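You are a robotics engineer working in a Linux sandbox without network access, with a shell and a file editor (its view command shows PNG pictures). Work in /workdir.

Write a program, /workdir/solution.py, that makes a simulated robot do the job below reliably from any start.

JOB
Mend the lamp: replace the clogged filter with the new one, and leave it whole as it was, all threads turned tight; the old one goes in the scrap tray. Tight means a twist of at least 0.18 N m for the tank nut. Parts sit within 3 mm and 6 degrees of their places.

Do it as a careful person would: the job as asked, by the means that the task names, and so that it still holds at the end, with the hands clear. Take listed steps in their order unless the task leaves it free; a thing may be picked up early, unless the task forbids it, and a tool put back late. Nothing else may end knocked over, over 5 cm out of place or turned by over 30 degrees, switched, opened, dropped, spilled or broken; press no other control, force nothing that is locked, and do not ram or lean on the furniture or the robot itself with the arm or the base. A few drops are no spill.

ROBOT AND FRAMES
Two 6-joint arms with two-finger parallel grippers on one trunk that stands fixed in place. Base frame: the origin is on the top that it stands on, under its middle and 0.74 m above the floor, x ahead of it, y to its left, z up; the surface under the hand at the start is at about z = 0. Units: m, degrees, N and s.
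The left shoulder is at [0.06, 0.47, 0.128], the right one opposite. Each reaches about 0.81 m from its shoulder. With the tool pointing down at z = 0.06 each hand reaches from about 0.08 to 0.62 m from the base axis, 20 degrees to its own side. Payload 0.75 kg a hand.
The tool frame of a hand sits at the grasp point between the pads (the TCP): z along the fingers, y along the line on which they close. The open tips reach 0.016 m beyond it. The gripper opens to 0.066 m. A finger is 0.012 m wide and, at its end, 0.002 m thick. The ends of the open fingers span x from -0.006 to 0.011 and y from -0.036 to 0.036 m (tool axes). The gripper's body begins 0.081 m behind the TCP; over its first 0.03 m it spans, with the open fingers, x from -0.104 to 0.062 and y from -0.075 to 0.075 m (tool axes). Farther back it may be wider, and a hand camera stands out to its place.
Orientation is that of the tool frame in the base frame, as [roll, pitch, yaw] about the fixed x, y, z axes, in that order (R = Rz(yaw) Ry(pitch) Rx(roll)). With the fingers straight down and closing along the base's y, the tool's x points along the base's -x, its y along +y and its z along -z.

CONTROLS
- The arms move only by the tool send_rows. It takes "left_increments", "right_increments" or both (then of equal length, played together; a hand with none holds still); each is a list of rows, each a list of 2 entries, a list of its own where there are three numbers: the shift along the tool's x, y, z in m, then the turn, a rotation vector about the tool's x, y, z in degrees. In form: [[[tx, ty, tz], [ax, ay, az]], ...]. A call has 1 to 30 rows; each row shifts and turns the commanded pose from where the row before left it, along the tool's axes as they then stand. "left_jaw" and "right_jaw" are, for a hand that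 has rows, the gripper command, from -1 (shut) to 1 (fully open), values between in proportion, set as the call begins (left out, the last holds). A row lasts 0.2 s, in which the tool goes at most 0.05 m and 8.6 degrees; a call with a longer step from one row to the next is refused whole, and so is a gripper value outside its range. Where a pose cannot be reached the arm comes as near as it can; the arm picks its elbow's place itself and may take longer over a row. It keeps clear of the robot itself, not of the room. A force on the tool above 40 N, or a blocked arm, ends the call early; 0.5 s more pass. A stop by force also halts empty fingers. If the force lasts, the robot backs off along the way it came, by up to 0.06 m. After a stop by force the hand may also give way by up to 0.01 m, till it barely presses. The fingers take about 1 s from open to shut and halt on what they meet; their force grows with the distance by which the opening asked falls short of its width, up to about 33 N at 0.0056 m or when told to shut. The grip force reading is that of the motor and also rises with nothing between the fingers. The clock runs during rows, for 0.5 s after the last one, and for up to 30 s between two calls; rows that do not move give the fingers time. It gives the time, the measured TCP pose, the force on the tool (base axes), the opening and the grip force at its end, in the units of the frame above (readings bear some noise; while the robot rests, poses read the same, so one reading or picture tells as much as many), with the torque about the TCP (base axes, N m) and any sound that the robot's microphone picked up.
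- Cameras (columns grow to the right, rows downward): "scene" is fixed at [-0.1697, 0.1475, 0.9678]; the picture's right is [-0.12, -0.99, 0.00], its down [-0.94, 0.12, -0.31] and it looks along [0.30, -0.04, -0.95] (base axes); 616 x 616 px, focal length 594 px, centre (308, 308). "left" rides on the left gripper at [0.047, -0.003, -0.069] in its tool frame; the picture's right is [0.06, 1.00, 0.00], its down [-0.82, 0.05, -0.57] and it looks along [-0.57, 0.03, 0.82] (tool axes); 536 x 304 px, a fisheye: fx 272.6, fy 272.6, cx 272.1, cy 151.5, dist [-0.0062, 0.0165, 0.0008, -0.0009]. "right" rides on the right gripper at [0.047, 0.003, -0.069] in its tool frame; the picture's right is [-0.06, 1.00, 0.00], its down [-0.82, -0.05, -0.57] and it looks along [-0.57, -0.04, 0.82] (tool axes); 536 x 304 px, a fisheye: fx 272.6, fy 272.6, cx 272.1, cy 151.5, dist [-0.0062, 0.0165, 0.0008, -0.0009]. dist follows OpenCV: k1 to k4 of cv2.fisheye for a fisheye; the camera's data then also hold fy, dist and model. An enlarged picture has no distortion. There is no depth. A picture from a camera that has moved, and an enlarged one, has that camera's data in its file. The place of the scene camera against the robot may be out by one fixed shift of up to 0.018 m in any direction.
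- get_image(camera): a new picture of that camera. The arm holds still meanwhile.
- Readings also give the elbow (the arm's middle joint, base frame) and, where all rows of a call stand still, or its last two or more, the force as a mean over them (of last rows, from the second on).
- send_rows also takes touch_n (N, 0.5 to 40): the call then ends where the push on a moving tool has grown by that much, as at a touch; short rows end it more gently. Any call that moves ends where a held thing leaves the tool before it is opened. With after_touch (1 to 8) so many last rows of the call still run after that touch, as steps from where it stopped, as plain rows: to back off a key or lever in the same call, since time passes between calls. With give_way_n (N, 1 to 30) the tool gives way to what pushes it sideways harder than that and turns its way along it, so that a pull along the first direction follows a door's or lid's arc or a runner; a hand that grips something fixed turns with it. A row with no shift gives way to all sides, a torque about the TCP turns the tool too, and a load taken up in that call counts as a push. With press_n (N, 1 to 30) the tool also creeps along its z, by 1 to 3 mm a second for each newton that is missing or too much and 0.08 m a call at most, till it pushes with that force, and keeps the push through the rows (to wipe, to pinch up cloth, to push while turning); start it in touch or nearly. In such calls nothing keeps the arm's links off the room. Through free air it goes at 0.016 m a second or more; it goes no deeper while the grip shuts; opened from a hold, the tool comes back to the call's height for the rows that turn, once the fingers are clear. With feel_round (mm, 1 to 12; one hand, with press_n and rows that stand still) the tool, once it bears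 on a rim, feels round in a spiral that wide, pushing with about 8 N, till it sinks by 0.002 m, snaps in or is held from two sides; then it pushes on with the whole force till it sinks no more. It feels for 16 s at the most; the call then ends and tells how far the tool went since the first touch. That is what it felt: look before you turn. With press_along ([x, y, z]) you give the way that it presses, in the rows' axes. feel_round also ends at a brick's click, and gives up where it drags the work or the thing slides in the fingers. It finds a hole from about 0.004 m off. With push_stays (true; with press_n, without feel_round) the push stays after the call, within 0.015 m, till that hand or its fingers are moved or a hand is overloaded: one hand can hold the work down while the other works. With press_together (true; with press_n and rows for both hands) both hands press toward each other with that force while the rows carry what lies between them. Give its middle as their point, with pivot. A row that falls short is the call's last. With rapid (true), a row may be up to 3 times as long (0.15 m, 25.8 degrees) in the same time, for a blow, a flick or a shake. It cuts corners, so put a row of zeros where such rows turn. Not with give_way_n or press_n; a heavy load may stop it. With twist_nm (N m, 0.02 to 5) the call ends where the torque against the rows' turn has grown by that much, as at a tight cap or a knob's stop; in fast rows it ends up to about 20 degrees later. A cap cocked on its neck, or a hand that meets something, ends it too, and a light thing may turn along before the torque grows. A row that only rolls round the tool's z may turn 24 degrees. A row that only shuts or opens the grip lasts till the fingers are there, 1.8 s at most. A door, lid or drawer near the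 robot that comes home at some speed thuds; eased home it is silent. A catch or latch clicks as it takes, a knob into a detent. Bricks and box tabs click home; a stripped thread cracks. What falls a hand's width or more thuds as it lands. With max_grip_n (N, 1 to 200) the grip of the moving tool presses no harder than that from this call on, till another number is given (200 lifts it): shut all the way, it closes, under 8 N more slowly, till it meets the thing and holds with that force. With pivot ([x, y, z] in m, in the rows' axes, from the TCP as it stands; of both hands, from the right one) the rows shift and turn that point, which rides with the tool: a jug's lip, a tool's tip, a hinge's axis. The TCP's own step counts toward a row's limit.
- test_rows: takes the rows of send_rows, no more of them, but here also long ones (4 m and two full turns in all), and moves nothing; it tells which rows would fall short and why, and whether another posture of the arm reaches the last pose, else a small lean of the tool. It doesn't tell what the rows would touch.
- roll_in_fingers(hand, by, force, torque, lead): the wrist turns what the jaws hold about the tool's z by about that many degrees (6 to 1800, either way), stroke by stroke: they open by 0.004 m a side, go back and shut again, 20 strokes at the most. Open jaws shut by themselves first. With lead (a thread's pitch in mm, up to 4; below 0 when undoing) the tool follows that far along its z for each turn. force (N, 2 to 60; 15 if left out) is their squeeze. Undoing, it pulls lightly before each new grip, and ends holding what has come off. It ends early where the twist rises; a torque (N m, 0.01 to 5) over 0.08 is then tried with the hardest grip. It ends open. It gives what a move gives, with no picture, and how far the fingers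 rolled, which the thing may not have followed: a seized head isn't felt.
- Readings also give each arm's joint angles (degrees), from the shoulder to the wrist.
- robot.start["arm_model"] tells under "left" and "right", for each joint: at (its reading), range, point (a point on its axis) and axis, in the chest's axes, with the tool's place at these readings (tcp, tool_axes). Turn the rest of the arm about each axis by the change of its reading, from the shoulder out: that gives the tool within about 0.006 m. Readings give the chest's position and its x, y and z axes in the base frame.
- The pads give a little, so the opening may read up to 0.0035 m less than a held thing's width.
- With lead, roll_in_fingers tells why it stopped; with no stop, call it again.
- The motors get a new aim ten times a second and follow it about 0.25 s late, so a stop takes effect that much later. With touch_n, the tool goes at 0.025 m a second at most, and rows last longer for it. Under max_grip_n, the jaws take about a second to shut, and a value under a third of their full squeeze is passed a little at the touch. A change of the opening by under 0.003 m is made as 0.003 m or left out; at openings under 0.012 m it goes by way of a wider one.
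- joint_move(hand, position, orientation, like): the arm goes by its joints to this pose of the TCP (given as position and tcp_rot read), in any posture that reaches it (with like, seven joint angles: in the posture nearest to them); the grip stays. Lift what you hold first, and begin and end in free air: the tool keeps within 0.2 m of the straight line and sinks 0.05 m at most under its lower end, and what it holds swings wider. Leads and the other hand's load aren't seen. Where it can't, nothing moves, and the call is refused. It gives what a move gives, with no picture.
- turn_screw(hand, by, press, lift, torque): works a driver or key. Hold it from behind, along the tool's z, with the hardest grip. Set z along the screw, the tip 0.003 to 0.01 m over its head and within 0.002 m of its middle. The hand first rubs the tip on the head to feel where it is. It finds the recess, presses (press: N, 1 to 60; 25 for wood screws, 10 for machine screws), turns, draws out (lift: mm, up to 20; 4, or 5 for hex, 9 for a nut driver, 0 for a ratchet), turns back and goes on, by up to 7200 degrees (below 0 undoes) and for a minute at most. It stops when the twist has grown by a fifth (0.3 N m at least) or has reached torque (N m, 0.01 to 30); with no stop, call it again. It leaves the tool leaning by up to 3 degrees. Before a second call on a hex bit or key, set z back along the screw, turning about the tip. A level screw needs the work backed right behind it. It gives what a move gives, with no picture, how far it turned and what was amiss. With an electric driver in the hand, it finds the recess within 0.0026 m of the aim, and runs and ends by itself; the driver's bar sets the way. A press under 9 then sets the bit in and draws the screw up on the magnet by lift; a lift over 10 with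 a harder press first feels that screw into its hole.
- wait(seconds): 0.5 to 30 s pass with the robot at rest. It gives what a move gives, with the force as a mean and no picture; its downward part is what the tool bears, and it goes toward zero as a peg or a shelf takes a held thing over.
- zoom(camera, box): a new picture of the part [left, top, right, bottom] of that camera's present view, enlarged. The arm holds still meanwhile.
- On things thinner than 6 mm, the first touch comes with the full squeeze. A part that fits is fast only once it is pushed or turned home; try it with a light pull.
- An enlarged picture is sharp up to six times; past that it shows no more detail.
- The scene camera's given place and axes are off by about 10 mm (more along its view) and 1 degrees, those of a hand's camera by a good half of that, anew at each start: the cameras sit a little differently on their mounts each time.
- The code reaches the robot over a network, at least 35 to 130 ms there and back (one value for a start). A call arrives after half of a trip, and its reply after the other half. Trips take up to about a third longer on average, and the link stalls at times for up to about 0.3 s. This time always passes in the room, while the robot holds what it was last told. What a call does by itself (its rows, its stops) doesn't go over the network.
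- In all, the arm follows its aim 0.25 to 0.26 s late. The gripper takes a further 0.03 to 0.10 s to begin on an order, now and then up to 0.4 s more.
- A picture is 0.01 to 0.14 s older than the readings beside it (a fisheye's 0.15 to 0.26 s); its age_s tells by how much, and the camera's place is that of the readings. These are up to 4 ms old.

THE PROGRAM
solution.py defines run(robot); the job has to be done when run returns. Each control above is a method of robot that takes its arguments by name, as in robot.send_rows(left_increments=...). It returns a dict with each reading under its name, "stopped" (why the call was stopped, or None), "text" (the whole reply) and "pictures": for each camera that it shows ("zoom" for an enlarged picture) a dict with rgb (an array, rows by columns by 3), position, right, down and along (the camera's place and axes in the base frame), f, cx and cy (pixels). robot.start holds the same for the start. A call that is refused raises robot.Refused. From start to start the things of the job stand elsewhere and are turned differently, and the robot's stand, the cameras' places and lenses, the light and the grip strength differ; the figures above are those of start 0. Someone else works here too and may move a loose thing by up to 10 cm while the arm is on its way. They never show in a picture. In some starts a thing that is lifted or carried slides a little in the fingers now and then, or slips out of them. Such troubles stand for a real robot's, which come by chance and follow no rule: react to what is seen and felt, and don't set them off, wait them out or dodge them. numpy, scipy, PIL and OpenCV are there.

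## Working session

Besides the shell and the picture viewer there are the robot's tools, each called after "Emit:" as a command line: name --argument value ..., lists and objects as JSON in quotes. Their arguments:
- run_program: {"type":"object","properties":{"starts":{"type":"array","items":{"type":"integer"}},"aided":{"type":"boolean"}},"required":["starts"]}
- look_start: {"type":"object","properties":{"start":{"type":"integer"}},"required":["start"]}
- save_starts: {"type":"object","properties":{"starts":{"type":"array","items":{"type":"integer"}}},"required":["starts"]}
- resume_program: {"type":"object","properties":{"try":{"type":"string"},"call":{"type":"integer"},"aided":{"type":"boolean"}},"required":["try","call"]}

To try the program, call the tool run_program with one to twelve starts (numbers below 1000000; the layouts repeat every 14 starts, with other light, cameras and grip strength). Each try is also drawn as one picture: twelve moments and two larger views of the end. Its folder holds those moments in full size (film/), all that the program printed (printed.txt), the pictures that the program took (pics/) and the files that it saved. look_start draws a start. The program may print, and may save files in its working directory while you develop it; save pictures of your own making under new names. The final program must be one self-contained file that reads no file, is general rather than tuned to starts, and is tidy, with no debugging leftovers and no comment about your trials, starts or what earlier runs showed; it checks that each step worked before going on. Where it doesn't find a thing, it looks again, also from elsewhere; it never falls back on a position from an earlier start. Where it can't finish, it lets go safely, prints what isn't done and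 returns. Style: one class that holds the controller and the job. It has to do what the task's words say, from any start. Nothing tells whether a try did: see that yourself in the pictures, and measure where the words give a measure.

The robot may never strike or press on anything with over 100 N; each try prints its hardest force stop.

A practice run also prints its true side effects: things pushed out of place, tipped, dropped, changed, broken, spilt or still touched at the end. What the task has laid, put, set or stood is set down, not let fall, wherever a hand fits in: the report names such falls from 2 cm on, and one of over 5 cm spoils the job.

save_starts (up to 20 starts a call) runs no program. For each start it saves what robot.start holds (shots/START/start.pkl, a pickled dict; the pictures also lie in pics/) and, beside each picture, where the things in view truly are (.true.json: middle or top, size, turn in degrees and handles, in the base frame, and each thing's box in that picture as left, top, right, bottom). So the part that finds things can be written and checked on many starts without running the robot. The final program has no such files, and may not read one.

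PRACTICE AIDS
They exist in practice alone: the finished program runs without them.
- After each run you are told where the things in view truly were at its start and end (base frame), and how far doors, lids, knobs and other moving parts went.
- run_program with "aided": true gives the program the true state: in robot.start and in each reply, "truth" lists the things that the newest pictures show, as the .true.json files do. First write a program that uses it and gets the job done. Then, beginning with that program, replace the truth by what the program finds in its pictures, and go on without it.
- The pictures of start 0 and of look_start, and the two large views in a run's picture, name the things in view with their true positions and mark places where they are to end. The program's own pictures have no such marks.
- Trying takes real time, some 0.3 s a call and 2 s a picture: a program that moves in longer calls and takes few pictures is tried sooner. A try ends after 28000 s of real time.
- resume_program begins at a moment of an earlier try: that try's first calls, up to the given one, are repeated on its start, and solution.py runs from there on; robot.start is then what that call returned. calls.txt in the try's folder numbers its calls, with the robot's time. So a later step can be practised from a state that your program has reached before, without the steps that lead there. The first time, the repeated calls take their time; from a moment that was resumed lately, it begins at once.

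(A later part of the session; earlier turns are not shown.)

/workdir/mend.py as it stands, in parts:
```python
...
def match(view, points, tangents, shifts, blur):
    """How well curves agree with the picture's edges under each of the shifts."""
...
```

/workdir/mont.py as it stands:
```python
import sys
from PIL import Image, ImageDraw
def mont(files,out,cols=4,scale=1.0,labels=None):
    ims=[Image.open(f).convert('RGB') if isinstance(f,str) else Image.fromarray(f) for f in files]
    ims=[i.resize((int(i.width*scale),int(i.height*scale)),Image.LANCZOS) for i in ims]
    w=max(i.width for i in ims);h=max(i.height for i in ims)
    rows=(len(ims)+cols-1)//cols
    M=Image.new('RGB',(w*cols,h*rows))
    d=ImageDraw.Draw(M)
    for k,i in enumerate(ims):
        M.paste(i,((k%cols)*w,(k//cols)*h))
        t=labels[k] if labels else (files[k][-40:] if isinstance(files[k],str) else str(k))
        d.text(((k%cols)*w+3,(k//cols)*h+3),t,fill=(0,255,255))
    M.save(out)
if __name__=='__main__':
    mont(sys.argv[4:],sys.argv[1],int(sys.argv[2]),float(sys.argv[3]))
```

Emit:
run_program --starts '[103,109,107,108,110,111,112,113]'

```text
start 103: the program ran to its end; ended at 1555 s after 1279 calls; force stops 0; side effects: none; picture: runs/037_start103/film.png
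truly, at the start (base frame, m): carbide pot middle [0.156, -0.057, 0.064], turned -87.0 degrees; filter middle [0.013, 0.145, 0.021], turned 134.0 degrees; water tank middle [0.151, -0.057, 0.079], turned -87.0 degrees; tank nut middle [0.156, -0.057, 0.125], turned -87.0 degrees; scrap tray top [0.246, 0.193, 0.004], turned -89.0 degrees; carbide lamp leaflet middle [0.328, -0.187, 0.133], turned -88.0 degrees; scrap tray middle [0.246, 0.193, 0.011], turned -89.0 degrees; carbide lamp parts board middle [0.06, -0.242, 0.005], turned -86.0 degrees; carbide lamp parts board middle [0.018, 0.2, 0.005], turned -86.0 degrees
truly, at the end (base frame, m): carbide pot middle [0.155, -0.06, 0.064], turned -86.0 degrees; filter middle [0.155, -0.06, 0.059], turned 108.0 degrees; filter cup middle [0.154, -0.06, 0.064], turned -158.0 degrees; water tank middle [0.15, -0.06, 0.079], turned -85.0 degrees; tank nut middle [0.155, -0.06, 0.125], turned -87.0 degrees; clogged filter middle [0.249, 0.193, 0.015], turned -79.0 degrees; scrap tray top [0.246, 0.193, 0.004], turned -89.0 degrees; carbide lamp parts board middle [0.06, -0.242, 0.005], turned -86.0 degrees; carbide lamp parts board middle [0.018, 0.2, 0.005], turned -86.0 degrees; carbide lamp leaflet middle [0.328, -0.187, 0.133], turned -88.0 degrees; scrap tray middle [0.246, 0.193, 0.011], turned -89.0 degrees
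Setback: the cup cannot be centred over the rod.
Setback: the cup cannot be centred over the rod.
Setback: the nut slipped out of the fingers.
The lamp is mended.

start 109: the program ran to its end; ended at 1262 s after 1081 calls; force stops 0; side effects: none; picture: runs/037_start109/film.png
truly, at the start (base frame, m): carbide pot middle [0.115, -0.058, 0.064], turned -102.0 degrees; filter middle [0.148, 0.139, 0.021], turned -145.0 degrees; water tank middle [0.11, -0.057, 0.079], turned -102.0 degrees; tank nut middle [0.115, -0.058, 0.125], turned -102.0 degrees; scrap tray top [0.349, 0.203, 0.004], turned -119.0 degrees; carbide lamp leaflet middle [0.488, -0.143, 0.133], turned -83.0 degrees; scrap tray middle [0.349, 0.203, 0.011], turned -119.0 degrees; carbide lamp parts board middle [0.196, -0.254, 0.005], turned -98.0 degrees; carbide lamp parts board middle [0.107, 0.21, 0.005], turned -89.0 degrees
truly, at the end (base frame, m): carbide pot middle [0.113, -0.06, 0.064], turned -101.0 degrees; filter middle [0.113, -0.059, 0.059], turned -148.0 degrees; water tank middle [0.108, -0.058, 0.079], turned -102.0 degrees; tank nut middle [0.113, -0.06, 0.125], turned -84.0 degrees; clogged filter middle [0.349, 0.204, 0.015], turned -126.0 degrees; scrap tray top [0.349, 0.203, 0.004], turned -119.0 degrees; carbide lamp parts board middle [0.107, 0.21, 0.005], turned -89.0 degrees; carbide lamp parts board middle [0.196, -0.254, 0.005], turned -98.0 degrees; scrap tray middle [0.349, 0.203, 0.011], turned -119.0 degrees; carbide lamp leaflet middle [0.488, -0.143, 0.133], turned -83.0 degrees
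The lamp is mended.

start 107: the program ran to its end; ended at 1232 s after 1101 calls; force stops 0; side effects: none; picture: runs/037_start107/film.png
truly, at the start (base frame, m): carbide pot middle [0.133, -0.013, 0.064], turned -68.0 degrees; filter middle [0.105, 0.133, 0.021], turned 114.0 degrees; water tank middle [0.128, -0.015, 0.079], turned -68.0 degrees; tank nut middle [0.133, -0.013, 0.125], turned -68.0 degrees; scrap tray top [0.314, 0.204, 0.004], turned -109.0 degrees; carbide lamp leaflet middle [0.418, -0.173, 0.133], turned -86.0 degrees; scrap tray middle [0.314, 0.204, 0.011], turned -109.0 degrees; carbide lamp parts board middle [0.146, -0.23, 0.005], turned -99.0 degrees; carbide lamp parts board middle [0.088, 0.2, 0.005], turned -78.0 degrees
truly, at the end (base frame, m): carbide pot middle [0.13, -0.014, 0.064], turned -68.0 degrees; filter middle [0.13, -0.013, 0.059], turned 111.0 degrees; water tank middle [0.125, -0.016, 0.079], turned -68.0 degrees; tank nut middle [0.13, -0.014, 0.125], turned 62.0 degrees; clogged filter middle [0.317, 0.204, 0.015], turned -81.0 degrees; scrap tray top [0.314, 0.204, 0.004], turned -109.0 degrees; carbide lamp parts board middle [0.146, -0.23, 0.005], turned -99.0 degrees; carbide lamp parts board middle [0.088, 0.2, 0.005], turned -78.0 degrees; scrap tray middle [0.314, 0.204, 0.011], turned -109.0 degrees; carbide lamp leaflet middle [0.418, -0.173, 0.133], turned -86.0 degrees
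The lamp is mended.

start 108: the program ran to its end; ended at 1382 s after 1217 calls; force stops 0; side effects: none; picture: runs/037_start108/film.png
truly, at the start (base frame, m): carbide pot middle [0.175, 0.055, 0.064], turned -62.0 degrees; filter middle [0.004, 0.246, 0.021], turned 142.0 degrees; water tank middle [0.17, 0.053, 0.079], turned -62.0 degrees; tank nut middle [0.175, 0.055, 0.125], turned -62.0 degrees; scrap tray top [0.298, 0.208, 0.004], turned -99.0 degrees; scrap tray middle [0.298, 0.208, 0.011], turned -99.0 degrees; carbide lamp leaflet middle [0.389, -0.145, 0.133], turned -81.0 degrees; carbide lamp parts board middle [0.072, 0.247, 0.005], turned -89.0 degrees
truly, at the end (base frame, m): carbide pot middle [0.165, 0.044, 0.064], turned -57.0 degrees; water tank middle [0.161, 0.04, 0.079], turned -56.0 degrees; tank nut middle [0.165, 0.044, 0.125], turned 56.0 degrees; clogged filter middle [0.297, 0.205, 0.015], turned -120.0 degrees; scrap tray top [0.298, 0.208, 0.004], turned -99.0 degrees; carbide lamp parts board middle [0.072, 0.247, 0.005], turned -89.0 degrees; carbide lamp parts board middle [0.073, -0.208, 0.005], turned -110.0 degrees; scrap tray middle [0.298, 0.208, 0.011], turned -99.0 degrees; carbide lamp leaflet middle [0.389, -0.145, 0.133], turned -81.0 degrees
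The lamp is mended.

start 110: the program ran to its end; ended at 1323 s after 1125 calls; force stops 0; side effects: none; picture: runs/037_start110/film.png
truly, at the start (base frame, m): carbide pot middle [0.189, -0.022, 0.064], turned -71.0 degrees; filter middle [0.115, 0.136, 0.021], turned 35.0 degrees; water tank middle [0.184, -0.024, 0.079], turned -71.0 degrees; tank nut middle [0.189, -0.022, 0.125], turned -71.0 degrees; scrap tray top [0.297, 0.231, 0.004], turned -102.0 degrees; carbide lamp leaflet middle [0.431, -0.157, 0.133], turned -96.0 degrees; scrap tray middle [0.297, 0.231, 0.011], turned -102.0 degrees; carbide lamp parts board middle [0.13, -0.249, 0.005], turned -85.0 degrees; carbide lamp parts board middle [0.072, 0.208, 0.005], turned -83.0 degrees
truly, at the end (base frame, m): carbide pot middle [0.185, -0.024, 0.064], turned -71.0 degrees; filter middle [0.186, -0.024, 0.059], turned -59.0 degrees; water tank middle [0.18, -0.026, 0.079], turned -72.0 degrees; tank nut middle [0.185, -0.024, 0.125], turned 61.0 degrees; clogged filter middle [0.298, 0.229, 0.015], turned 8.0 degrees; scrap tray top [0.297, 0.231, 0.004], turned -102.0 degrees; carbide lamp parts board middle [0.13, -0.249, 0.005], turned -85.0 degrees; carbide lamp parts board middle [0.072, 0.208, 0.005], turned -83.0 degrees; scrap tray middle [0.297, 0.231, 0.011], turned -102.0 degrees; carbide lamp leaflet middle [0.431, -0.157, 0.133], turned -96.0 degrees
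The lamp is mended.

start 111: the program ran to its end; ended at 1355 s after 1260 calls; force stops 0; side effects: none; picture: runs/037_start111/film.png
truly, at the start (base frame, m): carbide pot middle [0.103, 0.067, 0.064], turned -92.0 degrees; filter middle [0.036, 0.231, 0.021], turned -128.0 degrees; water tank middle [0.098, 0.067, 0.079], turned -92.0 degrees; tank nut middle [0.103, 0.067, 0.125], turned -92.0 degrees; scrap tray top [0.301, 0.179, 0.004], turned -90.0 degrees; scrap tray middle [0.301, 0.179, 0.011], turned -90.0 degrees; carbide lamp leaflet middle [0.408, -0.151, 0.133], turned -85.0 degrees; carbide lamp parts board middle [0.093, 0.249, 0.005], turned -88.0 degrees; carbide lamp parts board middle [0.119, -0.222, 0.005], turned -113.0 degrees
truly, at the end (base frame, m): carbide pot middle [0.103, 0.05, 0.064], turned -97.0 degrees; water tank middle [0.098, 0.051, 0.079], turned -98.0 degrees; tank nut middle [0.103, 0.05, 0.125], turned 31.0 degrees; clogged filter middle [0.297, 0.177, 0.015], turned -121.0 degrees; scrap tray top [0.301, 0.179, 0.004], turned -90.0 degrees; carbide lamp parts board middle [0.119, -0.222, 0.005], turned -113.0 degrees; carbide lamp parts board middle [0.093, 0.249, 0.005], turned -88.0 degrees; scrap tray middle [0.301, 0.179, 0.011], turned -90.0 degrees; carbide lamp leaflet middle [0.408, -0.151, 0.133], turned -85.0 degrees
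Setback: the nut is not where it was.
The lamp is mended.

start 112: the program ran to its end; ended at 1274 s after 1096 calls; force stops 0; side effects: none; picture: runs/037_start112/film.png
truly, at the start (base frame, m): carbide pot middle [0.166, -0.025, 0.064], turned -160.0 degrees; filter middle [0.009, 0.206, 0.021], turned -47.0 degrees; water tank middle [0.164, -0.02, 0.079], turned -160.0 degrees; tank nut middle [0.166, -0.025, 0.125], turned -160.0 degrees; scrap tray top [0.317, 0.166, 0.004], turned -103.0 degrees; carbide lamp leaflet middle [0.424, -0.16, 0.133], turned -83.0 degrees; scrap tray middle [0.317, 0.166, 0.011], turned -103.0 degrees; carbide lamp parts board middle [0.134, -0.235, 0.005], turned -99.0 degrees; carbide lamp parts board middle [0.076, 0.23, 0.005], turned -83.0 degrees
truly, at the end (base frame, m): carbide pot middle [0.157, -0.026, 0.064], turned -152.0 degrees; water tank middle [0.155, -0.021, 0.079], turned -151.0 degrees; tank nut middle [0.157, -0.026, 0.125], turned -27.0 degrees; clogged filter middle [0.311, 0.162, 0.015], turned -154.0 degrees; scrap tray top [0.317, 0.166, 0.004], turned -103.0 degrees; carbide lamp parts board middle [0.134, -0.235, 0.005], turned -99.0 degrees; carbide lamp parts board middle [0.076, 0.23, 0.005], turned -83.0 degrees; scrap tray middle [0.317, 0.166, 0.011], turned -103.0 degrees; carbide lamp leaflet middle [0.424, -0.16, 0.133], turned -83.0 degrees
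The lamp is mended.

start 113: the program ran to its end; ended at 1133 s after 1005 calls; force stops 0; side effects: none; picture: runs/037_start113/film.png
truly, at the start (base frame, m): carbide pot middle [0.172, -0.031, 0.064], turned -85.0 degrees; filter middle [0.145, 0.126, 0.019], turned -49.0 degrees; water tank middle [0.166, -0.031, 0.079], turned -85.0 degrees; tank nut middle [0.172, -0.031, 0.125], turned -85.0 degrees; scrap tray top [0.321, 0.165, 0.004], turned -101.0 degrees; carbide lamp leaflet middle [0.394, -0.153, 0.133], turned -79.0 degrees; scrap tray middle [0.321, 0.165, 0.011], turned -101.0 degrees; carbide lamp parts board middle [0.099, 0.245, 0.005], turned -93.0 degrees; carbide lamp parts board middle [0.098, -0.254, 0.005], turned -101.0 degrees
truly, at the end (base frame, m): carbide pot middle [0.167, -0.031, 0.064], turned -83.0 degrees; filter middle [0.168, -0.031, 0.059], turned 125.0 degrees; water tank middle [0.162, -0.032, 0.079], turned -82.0 degrees; tank nut middle [0.167, -0.031, 0.125], turned -82.0 degrees; clogged filter middle [0.317, 0.161, 0.015], turned -1.0 degrees; scrap tray top [0.321, 0.165, 0.004], turned -101.0 degrees; carbide lamp parts board middle [0.098, -0.254, 0.005], turned -101.0 degrees; carbide lamp parts board middle [0.099, 0.245, 0.005], turned -93.0 degrees; carbide lamp leaflet middle [0.394, -0.153, 0.133], turned -79.0 degrees; scrap tray middle [0.321, 0.165, 0.011], turned -101.0 degrees
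The lamp is mended.
```

```bash
cd /workdir; cp mend.py mend_v1.py; cp dev.py dev_v1.py; grep " tighten " runs/036_start10[56]/log.txt runs/037_*/log.txt | sed 's/runs.0//;s/.log.txt//' | cut -c1-260; echo; grep -B32 "cannot be centred" runs/037_start103/log.txt | cut -c1-170 | head -36
```

```text
36_start105:1044 tighten r p [189.2 -46.5 138.4] F [ 3.6 10.6 13.8] Tz 0.00 w 26.3 g 33 0.07 4.12 [ 1.3 -1.  -1.8  1.  -2.9  0.9  0.8  0.9 -0.8  0.3 -4.7 -5.  -2.9 -6. ] 
36_start105:1080 tighten r p [189.7 -46.5 139.8] F [ 1.5  1.1 12.7] Tz 0.08 w 26.3 g 33 0.07 5.53 [ 3.3 -1.9 -2.2 -0.3  0.8  0.4  1.8 -2.6  6.5  2.6  2.6  0.5 -0.4  1.8] 
36_start105:1098 tighten r p [188.3 -46.1 138.9] F [ 3.8  7.8 17.3] Tz 0.33 w 26.3 g 33 0.07 5.2 [ 0.  -0.9 22.9 22.4 30.8] 2.99 times; it has
36_start106:1109 tighten r p [192.9  21.2 140.7] F [ -1.6 -10.7   2.1] Tz 0.06 w 26.2 g 33 0.05 7.24 [ 2.5 -1.7  3.1  2.6 -0.1 -0.4 -2.4  5.6  3.5 -0.5 -1.2  2.1  2.  -0. ] 
36_start106:1145 tighten r p [192.9  21.2 138.7] F [0.9 0.  3.4] Tz 0.11 w 26.2 g 33 0.05 5.56 [-2.1  1.   0.2  0.1  1.9 -0.5 -1.4  2.7 -2.6  4.3 -0.7  3.8 -2.2  5.6] 
36_start106:1160 tighten r p [193.2  21.  139.1] F [ 2.8 11.4 13.6] Tz 0.35 w 26.2 g 33 0.05 6.09 [ 0.   2.   2.2 20.  27.8 28.8] 3.84 times; it has
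37_start103:1230 tighten r p [158.5 -69.6 141.1] F [1.1 2.5 7.8] Tz 0.09 w 26.3 g 33 0.06 5.83 [ 1.3 -0.6 -1.6  5.1  2.2  1.8  4.7  5.5  1.9  1.5  0.6 -0.9 -0.4  2.3] 
37_start103:1254 tighten r p [158.9 -70.1 141. ] F [ 2.1  5.3 14.1] Tz 0.11 w 26.3 g 33 0.06 6.11 [ 4.1 -4.9  1.7 -1.6  4.5  3.8  5.5  0.6  2.   1.8 -0.7  1.7  0.3  4.9] 
37_start103:1267 tighten r p [159.1 -69.3 141.2] F [1.3 2.3 9.4] Tz 0.25 w 26.3 g 33 0.06 6.32 [ 0.   6.8 26.7 34.4] 3.32 times; it has
37_start107:1019 tighten r p [127.  -13.9 140.2] F [0.2 4.4 9.6] Tz 0.05 w 26.2 g 33 0.06 5.41 [ 2.6 -0.7  3.4 -3.  -3.6  0.6 -0.6 -1.9  1.  -1.8 -0.8 -1.6  1.  -0.7] 
37_start107:1049 tighten r p [127.1 -13.6 140.4] F [ 1.7 -0.1  9.2] Tz 0.03 w 26.2 g 33 0.06 5.92 [-3.8 -0.3 -3.4  2.3  0.5  0.3 -0.6 -3.6 -1.9  1.5 -1.4 -2.3 -0.2 -3.1] 
37_start107:1076 tighten r p [127.7 -14.4 139.8] F [-1.1 -5.9  5.9] Tz 0.05 w 26.4 g 33 0.06 5.84 [ 2.2 -3.   0.3 -0.1 -3.9 -0.6 -0.1  2.8 -4.   0.1  3.2 -1.7 -0.6  0.4] 
37_start107:1089 tighten r p [127.4 -13.3 140.4] F [ 0.1 -0.2 10.8] Tz 0.30 w 26.2 g 33 0.06 5.56 [ 0.   2.1 20.1 28.2] 4.06 times; it has
37_start108:1151 tighten r p [159.2  53.2 139.4] F [ -3.2 -16.7  -1. ] Tz 0.06 w 26.1 g 32 0.06 8.33 [ 5.5  0.8  1.6 -2.2 -1.4  1.6  0.9  0.9  0.8 -0.2 -2.8  2.  -1.6 -0.5] 
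37_start108:1184 tighten r p [158.9  53.3 136.9] F [1.1 8.8 9. ] Tz 0.06 w 26.4 g 33 0.06 6.03 [-0.9 -1.7  0.3 -3.7  1.2  0.2 -2.9  2.1 -2.7 -1.  -1.9 -1.6 -1.8 -0. ] 
37_start108:1205 tighten r p [159.5  52.7 136.5] F [1.9 0.2 7.6] Tz 0.26 w 26.4 g 33 0.06 5.22 [ 0.  -0.5 16.2 17.1 23.1 25.8] 3.56 times; it has
37_start109:1000 tighten r p [118.2 -62.8 138. ] F [1.5 0.2 5.9] Tz 0.03 w 26.2 g 34 0.06 5.39 [-0.1  2.1 -5.  -1.2 -0.3  4.2  0.8 -0.1 -1.2 -5.4 -1.4  0.5  0.2 -2.2] 
37_start109:1027 tighten r p [118.9 -63.5 137.6] F [0.7 0.  2.6] Tz 0.07 w 26.2 g 33 0.06 5.21 [-1.1  0.2  0.1 -1.4 -1.9 -7.5 -0.6  0.9 -4.  -0.6 -0.3 -3.3 -1.9  0.1] 
37_start109:1054 tighten r p [119.4 -63.1 137.3] F [ 0.8  5.6 15.8] Tz 0.03 w 26.2 g 33 0.06 5.48 [-3.9 -0.6 -3.6 -1.7 -4.7  4.7 -0.   0.8 -5.2 -0.9  0.6 -0.3  3.  -2.3] 
37_start109:1069 tighten r p [119.  -62.4 136.4] F [ 2.2 10.4 15.3] Tz 0.20 w 26.5 g 33 0.06 4.18 [ 0.   4.7 23.2 28.8] 3.48 times; it has
37_start110:1066 tighten r p [190.5 -29.4 141.8] F [1.4 2.2 9. ] Tz 0.07 w 26.2 g 33 0.06 4.08 [ 1.7 -2.2  2.7 -1.3  0.8  3.   1.9 -0.1  6.9  2.  -0.2  1.7 -3.1  0.9] 
37_start110:1099 tighten r p [190.9 -29.7 141.2] F [-1.2 -3.4 12.3] Tz 0.06 w 26.2 g 32 0.06 4.03 [-1.9 -1.1 -0.1  0.8 -0.9  3.   1.  -0.3 -0.1  0.8  3.  -1.2  3.2 -0.1] 
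37_start110:1113 tighten r p [191.4 -28.5 142.2] F [ 3.9  7.  17.3] Tz 0.36 w 26.2 g 33 0.06 4.15 [ 0.   0.2 16.  29.2 34.2] 4.00 times; it has
37_start111:1162 tighten r p [ 97.9  59.7 142.4] F [1.3 5.6 9.4] Tz 0.06 w 26.3 g 31 0.05 4.32 [ 2.1  3.2  0.2  1.4 -0.7 -3.6 -2.4  0.7  2.3 -0.5  0.9  5.1  5.7  1.3] 
37_start111:1189 tighten r p [ 97.3  60.3 144.6] F [0.1 5.3 6.6] Tz 0.04 w 26.3 g 31 0.05 6.66 [-0.1  1.3 -2.9  2.4 -4.1  5.9 -1.6  0.5 -0.3  0.8 -1.4 -0.3  3.7  0.2] 
37_start111:1231 tighten r p [ 97.   57.7 143.3] F [-0.1 -1.6  1.3] Tz 0.04 w 26.3 g 31 0.05 6.06 [ 0.6  1.7 -4.5 -1.8 -2.2 -1.1  0.6 -0.7 -0.6  1.3  0.6  2.4  2.5  0. ] 
37_start111:1248 tighten r p [ 96.1  56.4 141.1] F [1.7 7.9 9.6] Tz 0.24 w 26.3 g 31 0.05 3.69 [ 0.   4.7 28.  30.6] 4.06 times; it has
37_start112:1023 tighten r p [154.6 -20.2 139.4] F [2.3 3.8 8.9] Tz 0.05 w 26.1 g 32 0.05 5.62 [-0.5  1.  -3.6  3.1  2.9  1.4  3.  -3.2 -2.3  3.1  2.7  1.3 -2.2  0.2] 
37_start112:1047 tighten r p [154.3 -19.9 139.1] F [ 0.3 -0.8  5.2] Tz 0.01 w 26.1 g 33 0.05 5.61 [ 1.  -0.2 -0.2 -3.  -2.2 -4.1 -1.4 -4.3 -1.8 -1.3 -3.9 -4.8  0.5 -4. ] 
37_start112:1071 tighten r p [154.6 -20.  138.5] F [-0.9 -3.6  5.4] Tz 0.08 w 26.1 g 33 0.05 5.63 [-3.3 -2.1 -1.9  0.3 -1.3 -6.4 -3.3  0.8  0.7 -4.4 -3.9 -1.3  1.   2. ] 
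37_start112:1084 tighten r p [154.5 -19.4 139. ] F [ 1.9  6.5 16.9] Tz 0.27 w 26.1 g 33 0.05 6.33 [ 0.   6.4 23.4 27.9] 4.12 times; it has
37_start113:947 tighten r p [165.3 -32.2 140.3] F [ 2.8  9.7 11. ] Tz 0.10 w 26.2 g 33 0.05 5.04 [ 3.   3.   1.   2.   1.8  7.   0.2 -0.1 -3.1  3.5  2.  -0.9  2.   4.1] 
37_start113:971 tighten r p [165.5 -32.6 140. ] F [1.6 7.9 9.8] Tz 0.07 w 26.2 g 33 0.05 5.18 [ 4.  -0.1  2.   4.   1.1  0.1  5.9  1.   0.1 -1.7  4.1 -0.7  1.1  1.3] 
37_start113:993 tighten r p [165.9 -33.5 140.5] F [-0.2 -3.5  8.3] Tz 0.24 w 26.2 g 34 0.05 5.26 [ 0.  11.4 13.8 17.7 25.8 24. ] 3.69 times; it has

728 n227 hold r | 0.82 [ 120.8 -243.6  241.4] t[5.8 0.9] [ 0.  0. -0.]
728 n228 lost r | 0.14 [ 118.7 -247.8  122. ] t[ 0. -0.] | 0.82 [ 120.8 -243.6  241.4] t[5.8 0.9]
729 n229 w 0.71 0.47 [ -1.6   1.9 114.2] [-2.7 -6.2]
729   M [ -1.5   1.5 114.3] [-0.5 -0.5] [0.  0.  0.1] Fz -8 
732 n230 hold r | 0.84 [ 122.8 -245.2  248.3] t[5.3 1.4] [-0. -0.  0.]
732 n231 lost r | 0.14 [ 118.5 -249.4  125.6] t[-0. -0.] | 0.84 [ 122.8 -245.2  248.3] t[5.3 1.4]
733 n232 w 0.71 0.49 [  3.2   0.1 114.2] [-2.5 -6.2]
733   M [  2.7  -0.4 114.4] [-1.2 -1. ] [-0. -0.  0.] Fz -8 
736 n233 hold r | 0.84 [ 121.3 -243.9  254.6] t[6.2 2.6] [ 0. -0. -0.]
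736 n234 lost r | 0.14 [ 121.4 -247.3  133.9] t[-0. -0.] | 0.84 [ 121.3 -243.9  254.6] t[6.2 2.6]
737 n235 w 0.72 0.48 [  3.3   1.1 114.3] [-2.5 -6.2]
737   M [  2.9   0.5 114.4] [-0.8 -0.7] [ 0. -0.  0.] Fz -9 
740 n236 hold r | 0.81 [ 118.7 -244.4  260. ] t[6.9 2.4] [-0.  0.  0.]
740 n237 lost r | 0.14 [ 119.7 -245.7  140.1] t[ 0. -0.] | 0.81 [ 118.7 -244.4  260. ] t[6.9 2.4]
741 n238 w 0.72 0.47 [ -1.5   1.1 114.1] [-2.5 -6.3]
741   M [ -1.3   0.8 114.3] [-0.8 -1.6] [-0. -0. -0.] Fz -8 
744 n239 hold r | 0.83 [ 120.1 -245.7  266.9] t[7.8 3.7] [-0. -0.  0.]
744 n240 lost r | 0.16 [ 122.2 -247.7  145.6] t[-0. -0.] | 0.83 [ 120.1 -245.7  266.9] t[7.8 3.7]
745 n241 w 0.72 0.48 [  2.1  -0.2 114.1] [-2.5 -6.3]
745   M [  1.8  -0.7 114.3] [-0.8 -1.3] [0.  0.  0.1] Fz -8 
748 n242 hold r | 0.83 [ 118.3 -244.3  272.9] t[8.7 5. ] [-0. -0. -0.]
748 n243 lost r | 0.17 [ 119.2 -246.7  152.6] t[-0. -0.] | 0.83 [ 118.3 -244.3  272.9] t[8.7 5. ]
749 n244 w 0.71 0.47 [ -1.4   2.  114.2] [-3.4 -5.8]
749   M [ -1.4   1.4 114.3] [-1.2 -0.7] [-0.   0.  -0.1] Fz -9 
752 n245 hold r | 0.85 [ 119.2 -245.9  278.4] t[9.9 5.9] [0. 0. 0.]
752 n246 lost r | 0.17 [ 120.6 -250.6  159. ] t[ 0. -0.] | 0.85 [ 119.2 -245.9  278.4] t[9.9 5.9]
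753 n247 w 0.71 0.48 [ -1.7   1.  114.1] [-3.6 -5.6]
753   M [ -1.7   0.4 114.2] [-1.4 -0.6] [ 0.   0.  -0.1] Fz -9 
756 n248 hold r | 0.86 [ 121.  -247.1  284.6] t[11.4  6.4] [0. 0. 0.]
756 n249 lost r | 0.18 [ 122.8 -250.5  164.4] t[ 0. -0.] | 0.86 [ 121.  -247.1  284.6] t[11.4  6.4]
757 n250 w 0.71 0.51 [ -1.7   0.4 114. ] [-3.9 -5.6]
757   M [ -1.6  -0.1 114.1] [-1.6 -0.8] [-0. -0.  0.] Fz -10 
Setback: the cup cannot be centred over the rod.
--
816 n283 hold r | 0.81 [ 123.6 -244.3  243.4] t[6.3 0.8] [-0.  0. -0.]
816 n284 lost r | 0.14 [ 122.1 -249.3  124. ] t[0. 0.] | 0.81 [ 123.6 -244.3  243.4] t[6.3 0.8]
```

View /workdir/runs/037_start112/film.png

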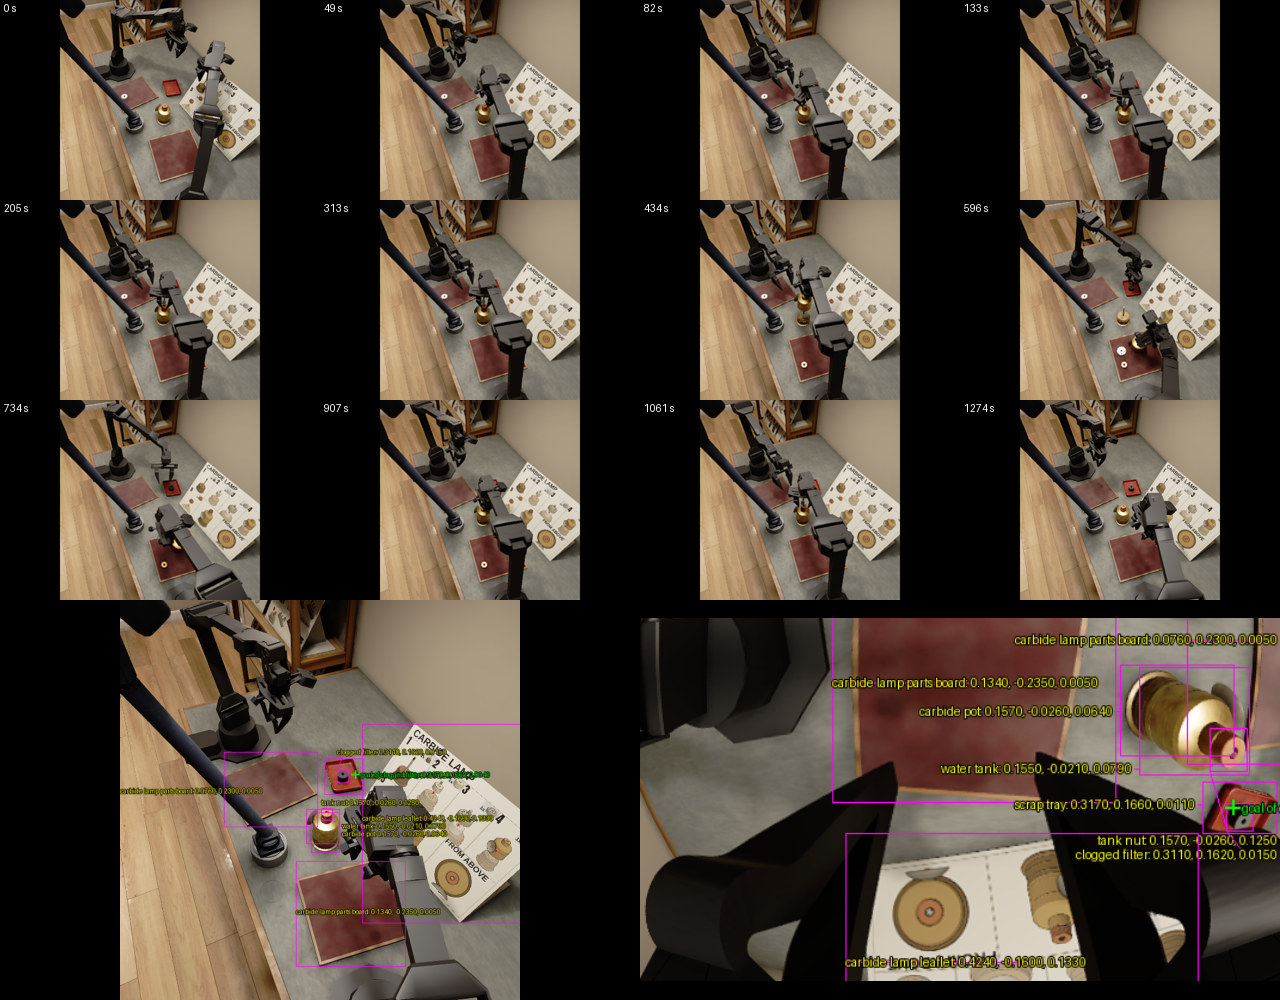

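```bash
cd /workdir && awk '/DONE put the new filter/{f=1} f' runs/037_start103/log.txt | grep -v "miss " | cut -c1-170 | head -42; echo ...; grep -B14 -A22 "nut slipped" runs/037_start103/log.txt | grep -v "miss "| cut -c1-170; echo; grep -B10 -A5 "Setback" runs/037_start111/log.txt | cut -c1-170
```

```text
660 DONE put the new filter on 
665 n194 recognise r | 0.69 [ -19.7 -194.2   10. ] t[-0.4  0.1] cup 0.64
669 n195 track r | 0.87 [ -18.6 -193.5    9.7] t[-0.7 -0.1]
672 n196 track r | 0.85 [ -18.3 -193.1    9.8] t[-0.7 -0.1]
676 n197 hold r | 0.88 [ -17.6 -196.2   35. ] t[-0.7 -0. ] [ 0.1 -0.2  1.1]
680 n198 recognise l | 0.70 [168.6 -65.5   3.8] t[-0.9  2. ] lamp 0.83
684 n199 hold r | 0.84 [160.8 -68.5 145.9] t[-0.   0.2] [ 0.7  0.6 -0. ]
685 n200 hold r | 0.84 [160.8 -68.4 145.9] t[-0.1  0.2] [ 0.  0. -0.]
685 n201 w 0.67 0.84 [  2.1   0.5 144.8] [-0.1  0.2]
686 n202 w 0.70 0.67 [  2.1   0.1 145.6] [0.  0.1]
686   M [  1.9   0.5 145.5] [-0.   0.1] [-0.  -0.2 -0.2] Fz -6 
689 n203 hold r | 0.84 [159.4 -67.3 143.1] t[ 0.5 -0.3] [-0. -0.  0.]
689 n204 w 0.69 0.84 [  0.6   1.5 142.4] [ 0.5 -0.3]
690 n205 w 0.70 0.68 [  0.8   1.  143. ] [ 0.7 -0.3]
690   M [  0.5   1.6 142.9] [ 0.7 -0.3] [ 0. -0. -0.] Fz 4 
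691 n206 hold r | 0.84 [159.4 -67.3 143.1] t[ 0.5 -0.3] [0. 0. 0.]
691 n207 w 0.69 0.84 [  0.6   1.5 142.4] [ 0.5 -0.3]
692 n208 w 0.70 0.68 [  0.7   1.  143. ] [ 0.8 -0.3]
692   M [  0.5   1.6 142.9] [ 0.7 -0.3] [0. 0. 0.] Fz 4 
695 n209 hold r | 0.86 [159.6 -68.5 118.9] t[-0.   0.3] [-0. -0.  0.]
695 n210 w 0.70 0.86 [  0.6   0.4 118.3] [-0.   0.3]
696 n211 w 0.71 0.61 [  0.9  -0.1 118.6] [0.2 0. ]
696   M [  0.6   0.4 118.6] [0.1 0.2] [-0.3 -0.2  0. ] Fz 5 
701 n212 recognise l | 0.32 [140.9 -44.2  -8.8] t[ 0.3 -0.8] lamp 0.87
707 n213 recognise l | 0.63 [167.9 -54.3  -6. ] t[-1.7  0.3] lamp 0.74
711 n214 recognise l | 0.67 [136.3 -55.9  -5.1] t[1.8 1.5] lamp 0.84
712 n215 hold r | 0.85 [ 115.1 -240.   222. ] t[ 4.8 -0.9] [-0.  0.  0.]
712 n216 lost r | 0.11 [ 119.6 -240.3  103.6] t[0. 0.] | 0.85 [ 115.1 -240.   222. ] t[ 4.8 -0.9]
713 n217 w 0.71 0.48 [ -1.3   2.2 114.3] [-2.3 -6.3]
713   M [ -0.6   2.4 116.8] [-0.1  0.1] [-0.1 -0.2 -0.3] Fz 4 
716 n218 hold r | 0.83 [ 116.3 -244.7  224.3] t[4.6 0.3] [ 0. -0. -0.]
716 n219 lost r | 0.13 [ 118.8 -239.7  105.2] t[-0. -0.] | 0.83 [ 116.3 -244.7  224.3] t[4.6 0.3]
717 n220 w 0.72 0.48 [ -1.8  -1.  113.9] [-2.3 -6.3]
717   M [ -1.5  -1.3 114.1] [-0.3  0.8] [0.1 0.  0. ] Fz -7 
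720 n221 hold r | 0.85 [ 117.8 -243.9  230.7] t[ 4.3 -0. ] [-0. -0. -0.]
720 n222 lost r | 0.16 [ 113.8 -248.3  109.2] t[-0. -0.] | 0.85 [ 117.8 -243.9  230.7] t[ 4.3 -0. ]
721 n223 w 0.71 0.47 [ -1.4   0.5 114.1] [-2.4 -6.3]
721   M [ -1.4   0.  114.2] [-0.7 -0.1] [-0. -0.  0.] Fz -8 
724 n224 hold r | 0.84 [ 119.3 -243.8  236.7] t[ 4.5 -0.3] [-0. -0.  0.]
724 n225 lost r | 0.14 [ 115.  -247.7  115.4] t[-0.  0.] | 0.84 [ 119.3 -243.8  236.7] t[ 4.5 -0.3]
725 n226 w 0.71 0.47 [ -1.4   1.  114.1] [-2.5 -6.3]
725   M [ -1.3   0.7 114.3] [-0.9 -1.1] [ 0. -0.  0.] Fz -7 
...
955 n358 w 0.64 0.61 [ 0.3  1.3 43.4] [0.1 0.4]
955   M [ 0.1  0.5 43.1] [-0.   0.1] [0.1 0.4 0.5] Fz 4 
958 n359 w 0.64 0.62 [ 0.4  1.3 40.7] [0.1 0.3]
958   M [ 0.3  0.9 40.5] [-0.1 -0.3] [0.1 0.4 0.5] Fz 14 
962 n360 sits l | 0.55 [136.4 -55.8  -5.1] t[1.8 1.7] | 0.64 [137.6 -54.6  34.8] t[1.7 1.4] 39.89 1.0
962 DONE put the tank back 
967 n361 recognise r | 0.46 [158.4 -69.8   1.7] t[0. 0.] lamp 0.92
970 n362 heading r | 0.50 [158.6 -70.   41.7] t[ 0.1 -0. ] | 0.00 [122.8 -73.4  72.9] t[-57.   -5.4] 185.44 0.51
970 DONE turn the tank as it was 
973 n363 recognise r | 0.60 [  33.3 -235.1   11.5] t[-0.3 -0.1] nut 0.58
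977 n364 track r | 0.68 [  34.7 -234.3   10.3] t[-0.6 -0.1]
980 n365 track r | 0.63 [  35.5 -234.2   10.3] t[-0.7 -0.1]
Setback: the nut slipped out of the fingers.
982 RECOVER  [('left', array([120.8, 239.2, 238.7])), ('right', array([  36. , -236.3,   55.8]))]
983 TEXT stopped in row 1 (right hand): the held thing left the tool; the commanded pose is now the measured one
990 n366 recognise l | 0.63 [136.5 -55.6  -5.1] t[1.8 1.4] lamp 0.98
995 n367 recognise r | 0.65 [  35.  -237.    11.7] t[-0.3  0.1] nut 0.55
999 n368 track r | 0.67 [  36.3 -236.3   10.3] t[-0.5 -0.1]
1002 n369 track r | 0.68 [  36.2 -236.1   10.3] t[-0.6 -0.1]
1005 n370 track r | 0.62 [  36.7 -236.2   10.2] t[-0.7 -0.1]
1009 n371 hold r | 0.72 [  37.  -238.6   34.5] t[-0.8  0.5] [0.2 0.1 0.9]
1013 n372 recognise l | 0.61 [168.7 -65.5   4.3] t[-1.1  2. ] lamp 0.97
1017 n373 hold r | 0.69 [158.3 -69.7 144.8] t[0.1 0.8] [ 1.1  1.  -1.3]
1018 n374 hold r | 0.71 [158.3 -69.6 144.7] t[0.1 0.8] [ 0.   0.  -0.1]
1018 n375 w 0.63 0.71 [ -0.3  -0.2 142.8] [0.1 0.8]
1019 n376 w 0.60 0.51 [  0.1  -0.6 143.7] [0.3 0.8]
1019   M [ -0.1  -0.3 143.6] [0.2 0.8] [-0.  -0.  -0.1] Fz -5 
1022 n377 hold r | 0.70 [158.8 -68.2 142.8] t[0.  0.7] [ 0.  -0.1  0.1]
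1022 n378 w 0.73 0.70 [  0.1   1.4 141.2] [0.  0.7]
1023 n379 w 0.59 0.54 [  0.3   1.  141.7] [0.4 0.5]
1023   M [  0.2   1.2 141.6] [0.2 0.8] [ 0.  0. -0.] Fz 2 
1024 n380 hold r | 0.71 [158.8 -68.2 142.8] t[0.  0.7] [ 0.  0. -0.]

838   M [-0.2 -0.8 55.1] [0.3 0.1] [-0.2 -0.9  0.2] Fz 3 
841 n270 w 0.55 0.52 [ 0.8 -3.  41. ] [ 0.1 -0.5]
841   M [ 0.2 -1.  40. ] [ 0.  -0.3] [-0.3 -0.6  0. ] Fz 10 
845 n271 sits r | 0.53 [105.4  62.5   1.9] t[-0.7  0.3] | 0.54 [105.5  60.3  42.7] t[-0.7  0.2] 40.79 0.98
845 DONE put the tank back 
850 n272 recognise l | 0.50 [100.1  51.1   0.3] t[ 0.4 -0. ] lamp 0.98
853 n273 heading l | 0.57 [100.5  50.   40.3] t[0.3 0. ] | 0.00 [64.6 51.4 71.6] t[-57.3   2.2] 177.77 0.47
853 DONE turn the tank as it was 
857 n274 recognise r | 0.54 [  30.2 -219.3   13.8] t[ 3.8 -1.7] nut 0.73
861 n275 track r | 0.12 [  38.8 -225.4    7.5] t[0.2 0.1]
Setback: the nut is not where it was.
861 RECOVER  [('left', array([117.9, 241.6, 240. ])), ('right', array([  31.4, -219.7,   58. ]))]
868 n276 recognise r | 0.11 [  29.2 -210.8   -3.5] t[-0.  -0.1] nut 0.45
870 n277 recognise r | 0.55 [  84.8 -278.9   13.7] t[-0.  0.] nut 0.99
873 n278 recognise r | 0.55 [  86.4 -279.2   13.7] t[-0.1 -0.1] nut 0.95
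877 n279 track r | 0.60 [  86.6 -277.4   12.2] t[-0.1  0. ]
```

```bash
cd /workdir && python3 mont.py m1.png 4 0.6 runs/037_start103/n212_*.jpg runs/037_start103/n217_*.jpg runs/037_start111/n274_*.jpg runs/037_start111/n275_*.jpg; python3 - <<'EOF'
import re,glob,numpy as np,collections
S=collections.defaultdict(list)
for f in glob.glob('/workdir/runs/03[67]_*/log.txt'):
    for l in open(f):
        m=re.match(r'\d+ n\d+ recognise (\w) \| ([\d.]+) .*\] ([a-z ]+) ([\d.]+)',l)
        if m: S['rec '+m[3]].append((float(m[2]),float(m[4]),f[-11:-8],l.split()[1]))
        m=re.match(r'\d+ n\d+ sits \w \| ([\d.]+) .*\| ([\d.]+) .*\] ([-\d.]+) ([\d.]+)',l)
        if m: S['sits %d'%(round(float(m[3])/8)*8)].append((float(m[2]),float(m[4]),float(m[3]),f[-11:-8]))
        m=re.match(r'\d+ n\d+ (hold|track) \w \| ([\d.]+) ',l)
        if m: S[m[1]].append((float(m[2]),0,f[-11:-8],l.split()[1]))
for k,v in sorted(S.items()):
    print(k,len(v),'median',np.median([x[0] for x in v]),'low',sorted(v)[:5],'lowcol',sorted(x[1] for x in v)[:4], (min(x[2] for x in v),max(x[2] for x in v)) if 'sits' in k else '')
EOF
```

```text
hold 780 median 0.69 low [(0.45, 0, '106', 'n171'), (0.45, 0, '112', 'n212'), (0.46, 0, '110', 'n224'), (0.46, 0, '112', 'n81'), (0.47, 0, '103', 'n131')] lowcol [0, 0, 0, 0] 
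rec cup 22 median 0.775 low [(0.66, 0.64, '105', 'n177'), (0.67, 0.59, '112', 'n169'), (0.69, 0.64, '103', 'n194'), (0.7, 0.59, '110', 'n173'), (0.71, 0.57, '107', 'n163')] lowcol [0.36, 0.43, 0.5, 0.5] 
rec lamp 265 median 0.58 low [(0.15, 0.0, '103', 'n147'), (0.27, 0.8, '103', 'n268'), (0.32, 0.87, '103', 'n212'), (0.4, 0.97, '108', 'n3'), (0.41, 0.95, '110', 'n74')] lowcol [0.0, 0.61, 0.62, 0.67] 
rec new filter 42 median 0.71 low [(0.25, 0.7, '103', 'n150'), (0.5, 1.0, '106', 'n5'), (0.5, 1.0, '108', 'n5'), (0.51, 0.57, '103', 'n134'), (0.51, 0.95, '113', 'n5')] lowcol [0.51, 0.53, 0.54, 0.55] 
rec nut 26 median 0.605 low [(0.11, 0.45, '111', 'n276'), (0.52, 0.88, '112', 'n241'), (0.54, 0.73, '111', 'n274'), (0.54, 0.85, '105', 'n251'), (0.55, 0.95, '111', 'n278')] lowcol [0.45, 0.55, 0.57, 0.58] 
rec old filter 16 median 0.74 low [(0.23, 0.75, '103', 'n126'), (0.25, 0.91, '109', 'n140'), (0.64, 0.97, '103', 'n127'), (0.68, 0.43, '108', 'n165'), (0.71, 0.57, '105', 'n139')] lowcol [0.43, 0.47, 0.49, 0.5] 
rec tank 22 median 0.58 low [(0.42, 0.98, '108', 'n255'), (0.48, 0.9, '103', 'n341'), (0.48, 1.0, '108', 'n113'), (0.51, 0.98, '107', 'n211'), (0.52, 0.96, '105', 'n219')] lowcol [0.88, 0.89, 0.9, 0.96] 
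sits 40 10 median 0.5800000000000001 low [(0.52, 0.97, 39.74, '112'), (0.53, 0.98, 39.83, '105'), (0.54, 0.98, 40.79, '111'), (0.55, 1.0, 40.6, '107'), (0.56, 1.0, 39.79, '106')] lowcol [0.97, 0.97, 0.98, 0.98] (39.74, 40.81)
sits 48 10 median 0.635 low [(0.58, 0.58, 48.23, '112'), (0.6, 0.52, 48.04, '110'), (0.61, 0.53, 48.06, '113'), (0.61, 0.69, 47.88, '111'), (0.63, 0.45, 48.45, '105')] lowcol [0.45, 0.46, 0.52, 0.53] (47.58, 48.45)
sits 56 10 median 0.735 low [(0.68, 0.86, 55.94, '108'), (0.69, 0.99, 56.02, '105'), (0.7, 0.9, 56.27, '106'), (0.72, 0.98, 56.01, '103'), (0.73, 0.96, 55.87, '113')] lowcol [0.86, 0.9, 0.9, 0.96] (55.68, 56.27)
track 1270 median 0.6 low [(0.12, 0, '111', 'n275'), (0.41, 0, '112', 'n45'), (0.42, 0, '110', 'n295'), (0.42, 0, '110', 'n302'), (0.42, 0, '110', 'n303')] lowcol [0, 0, 0, 0] 
```

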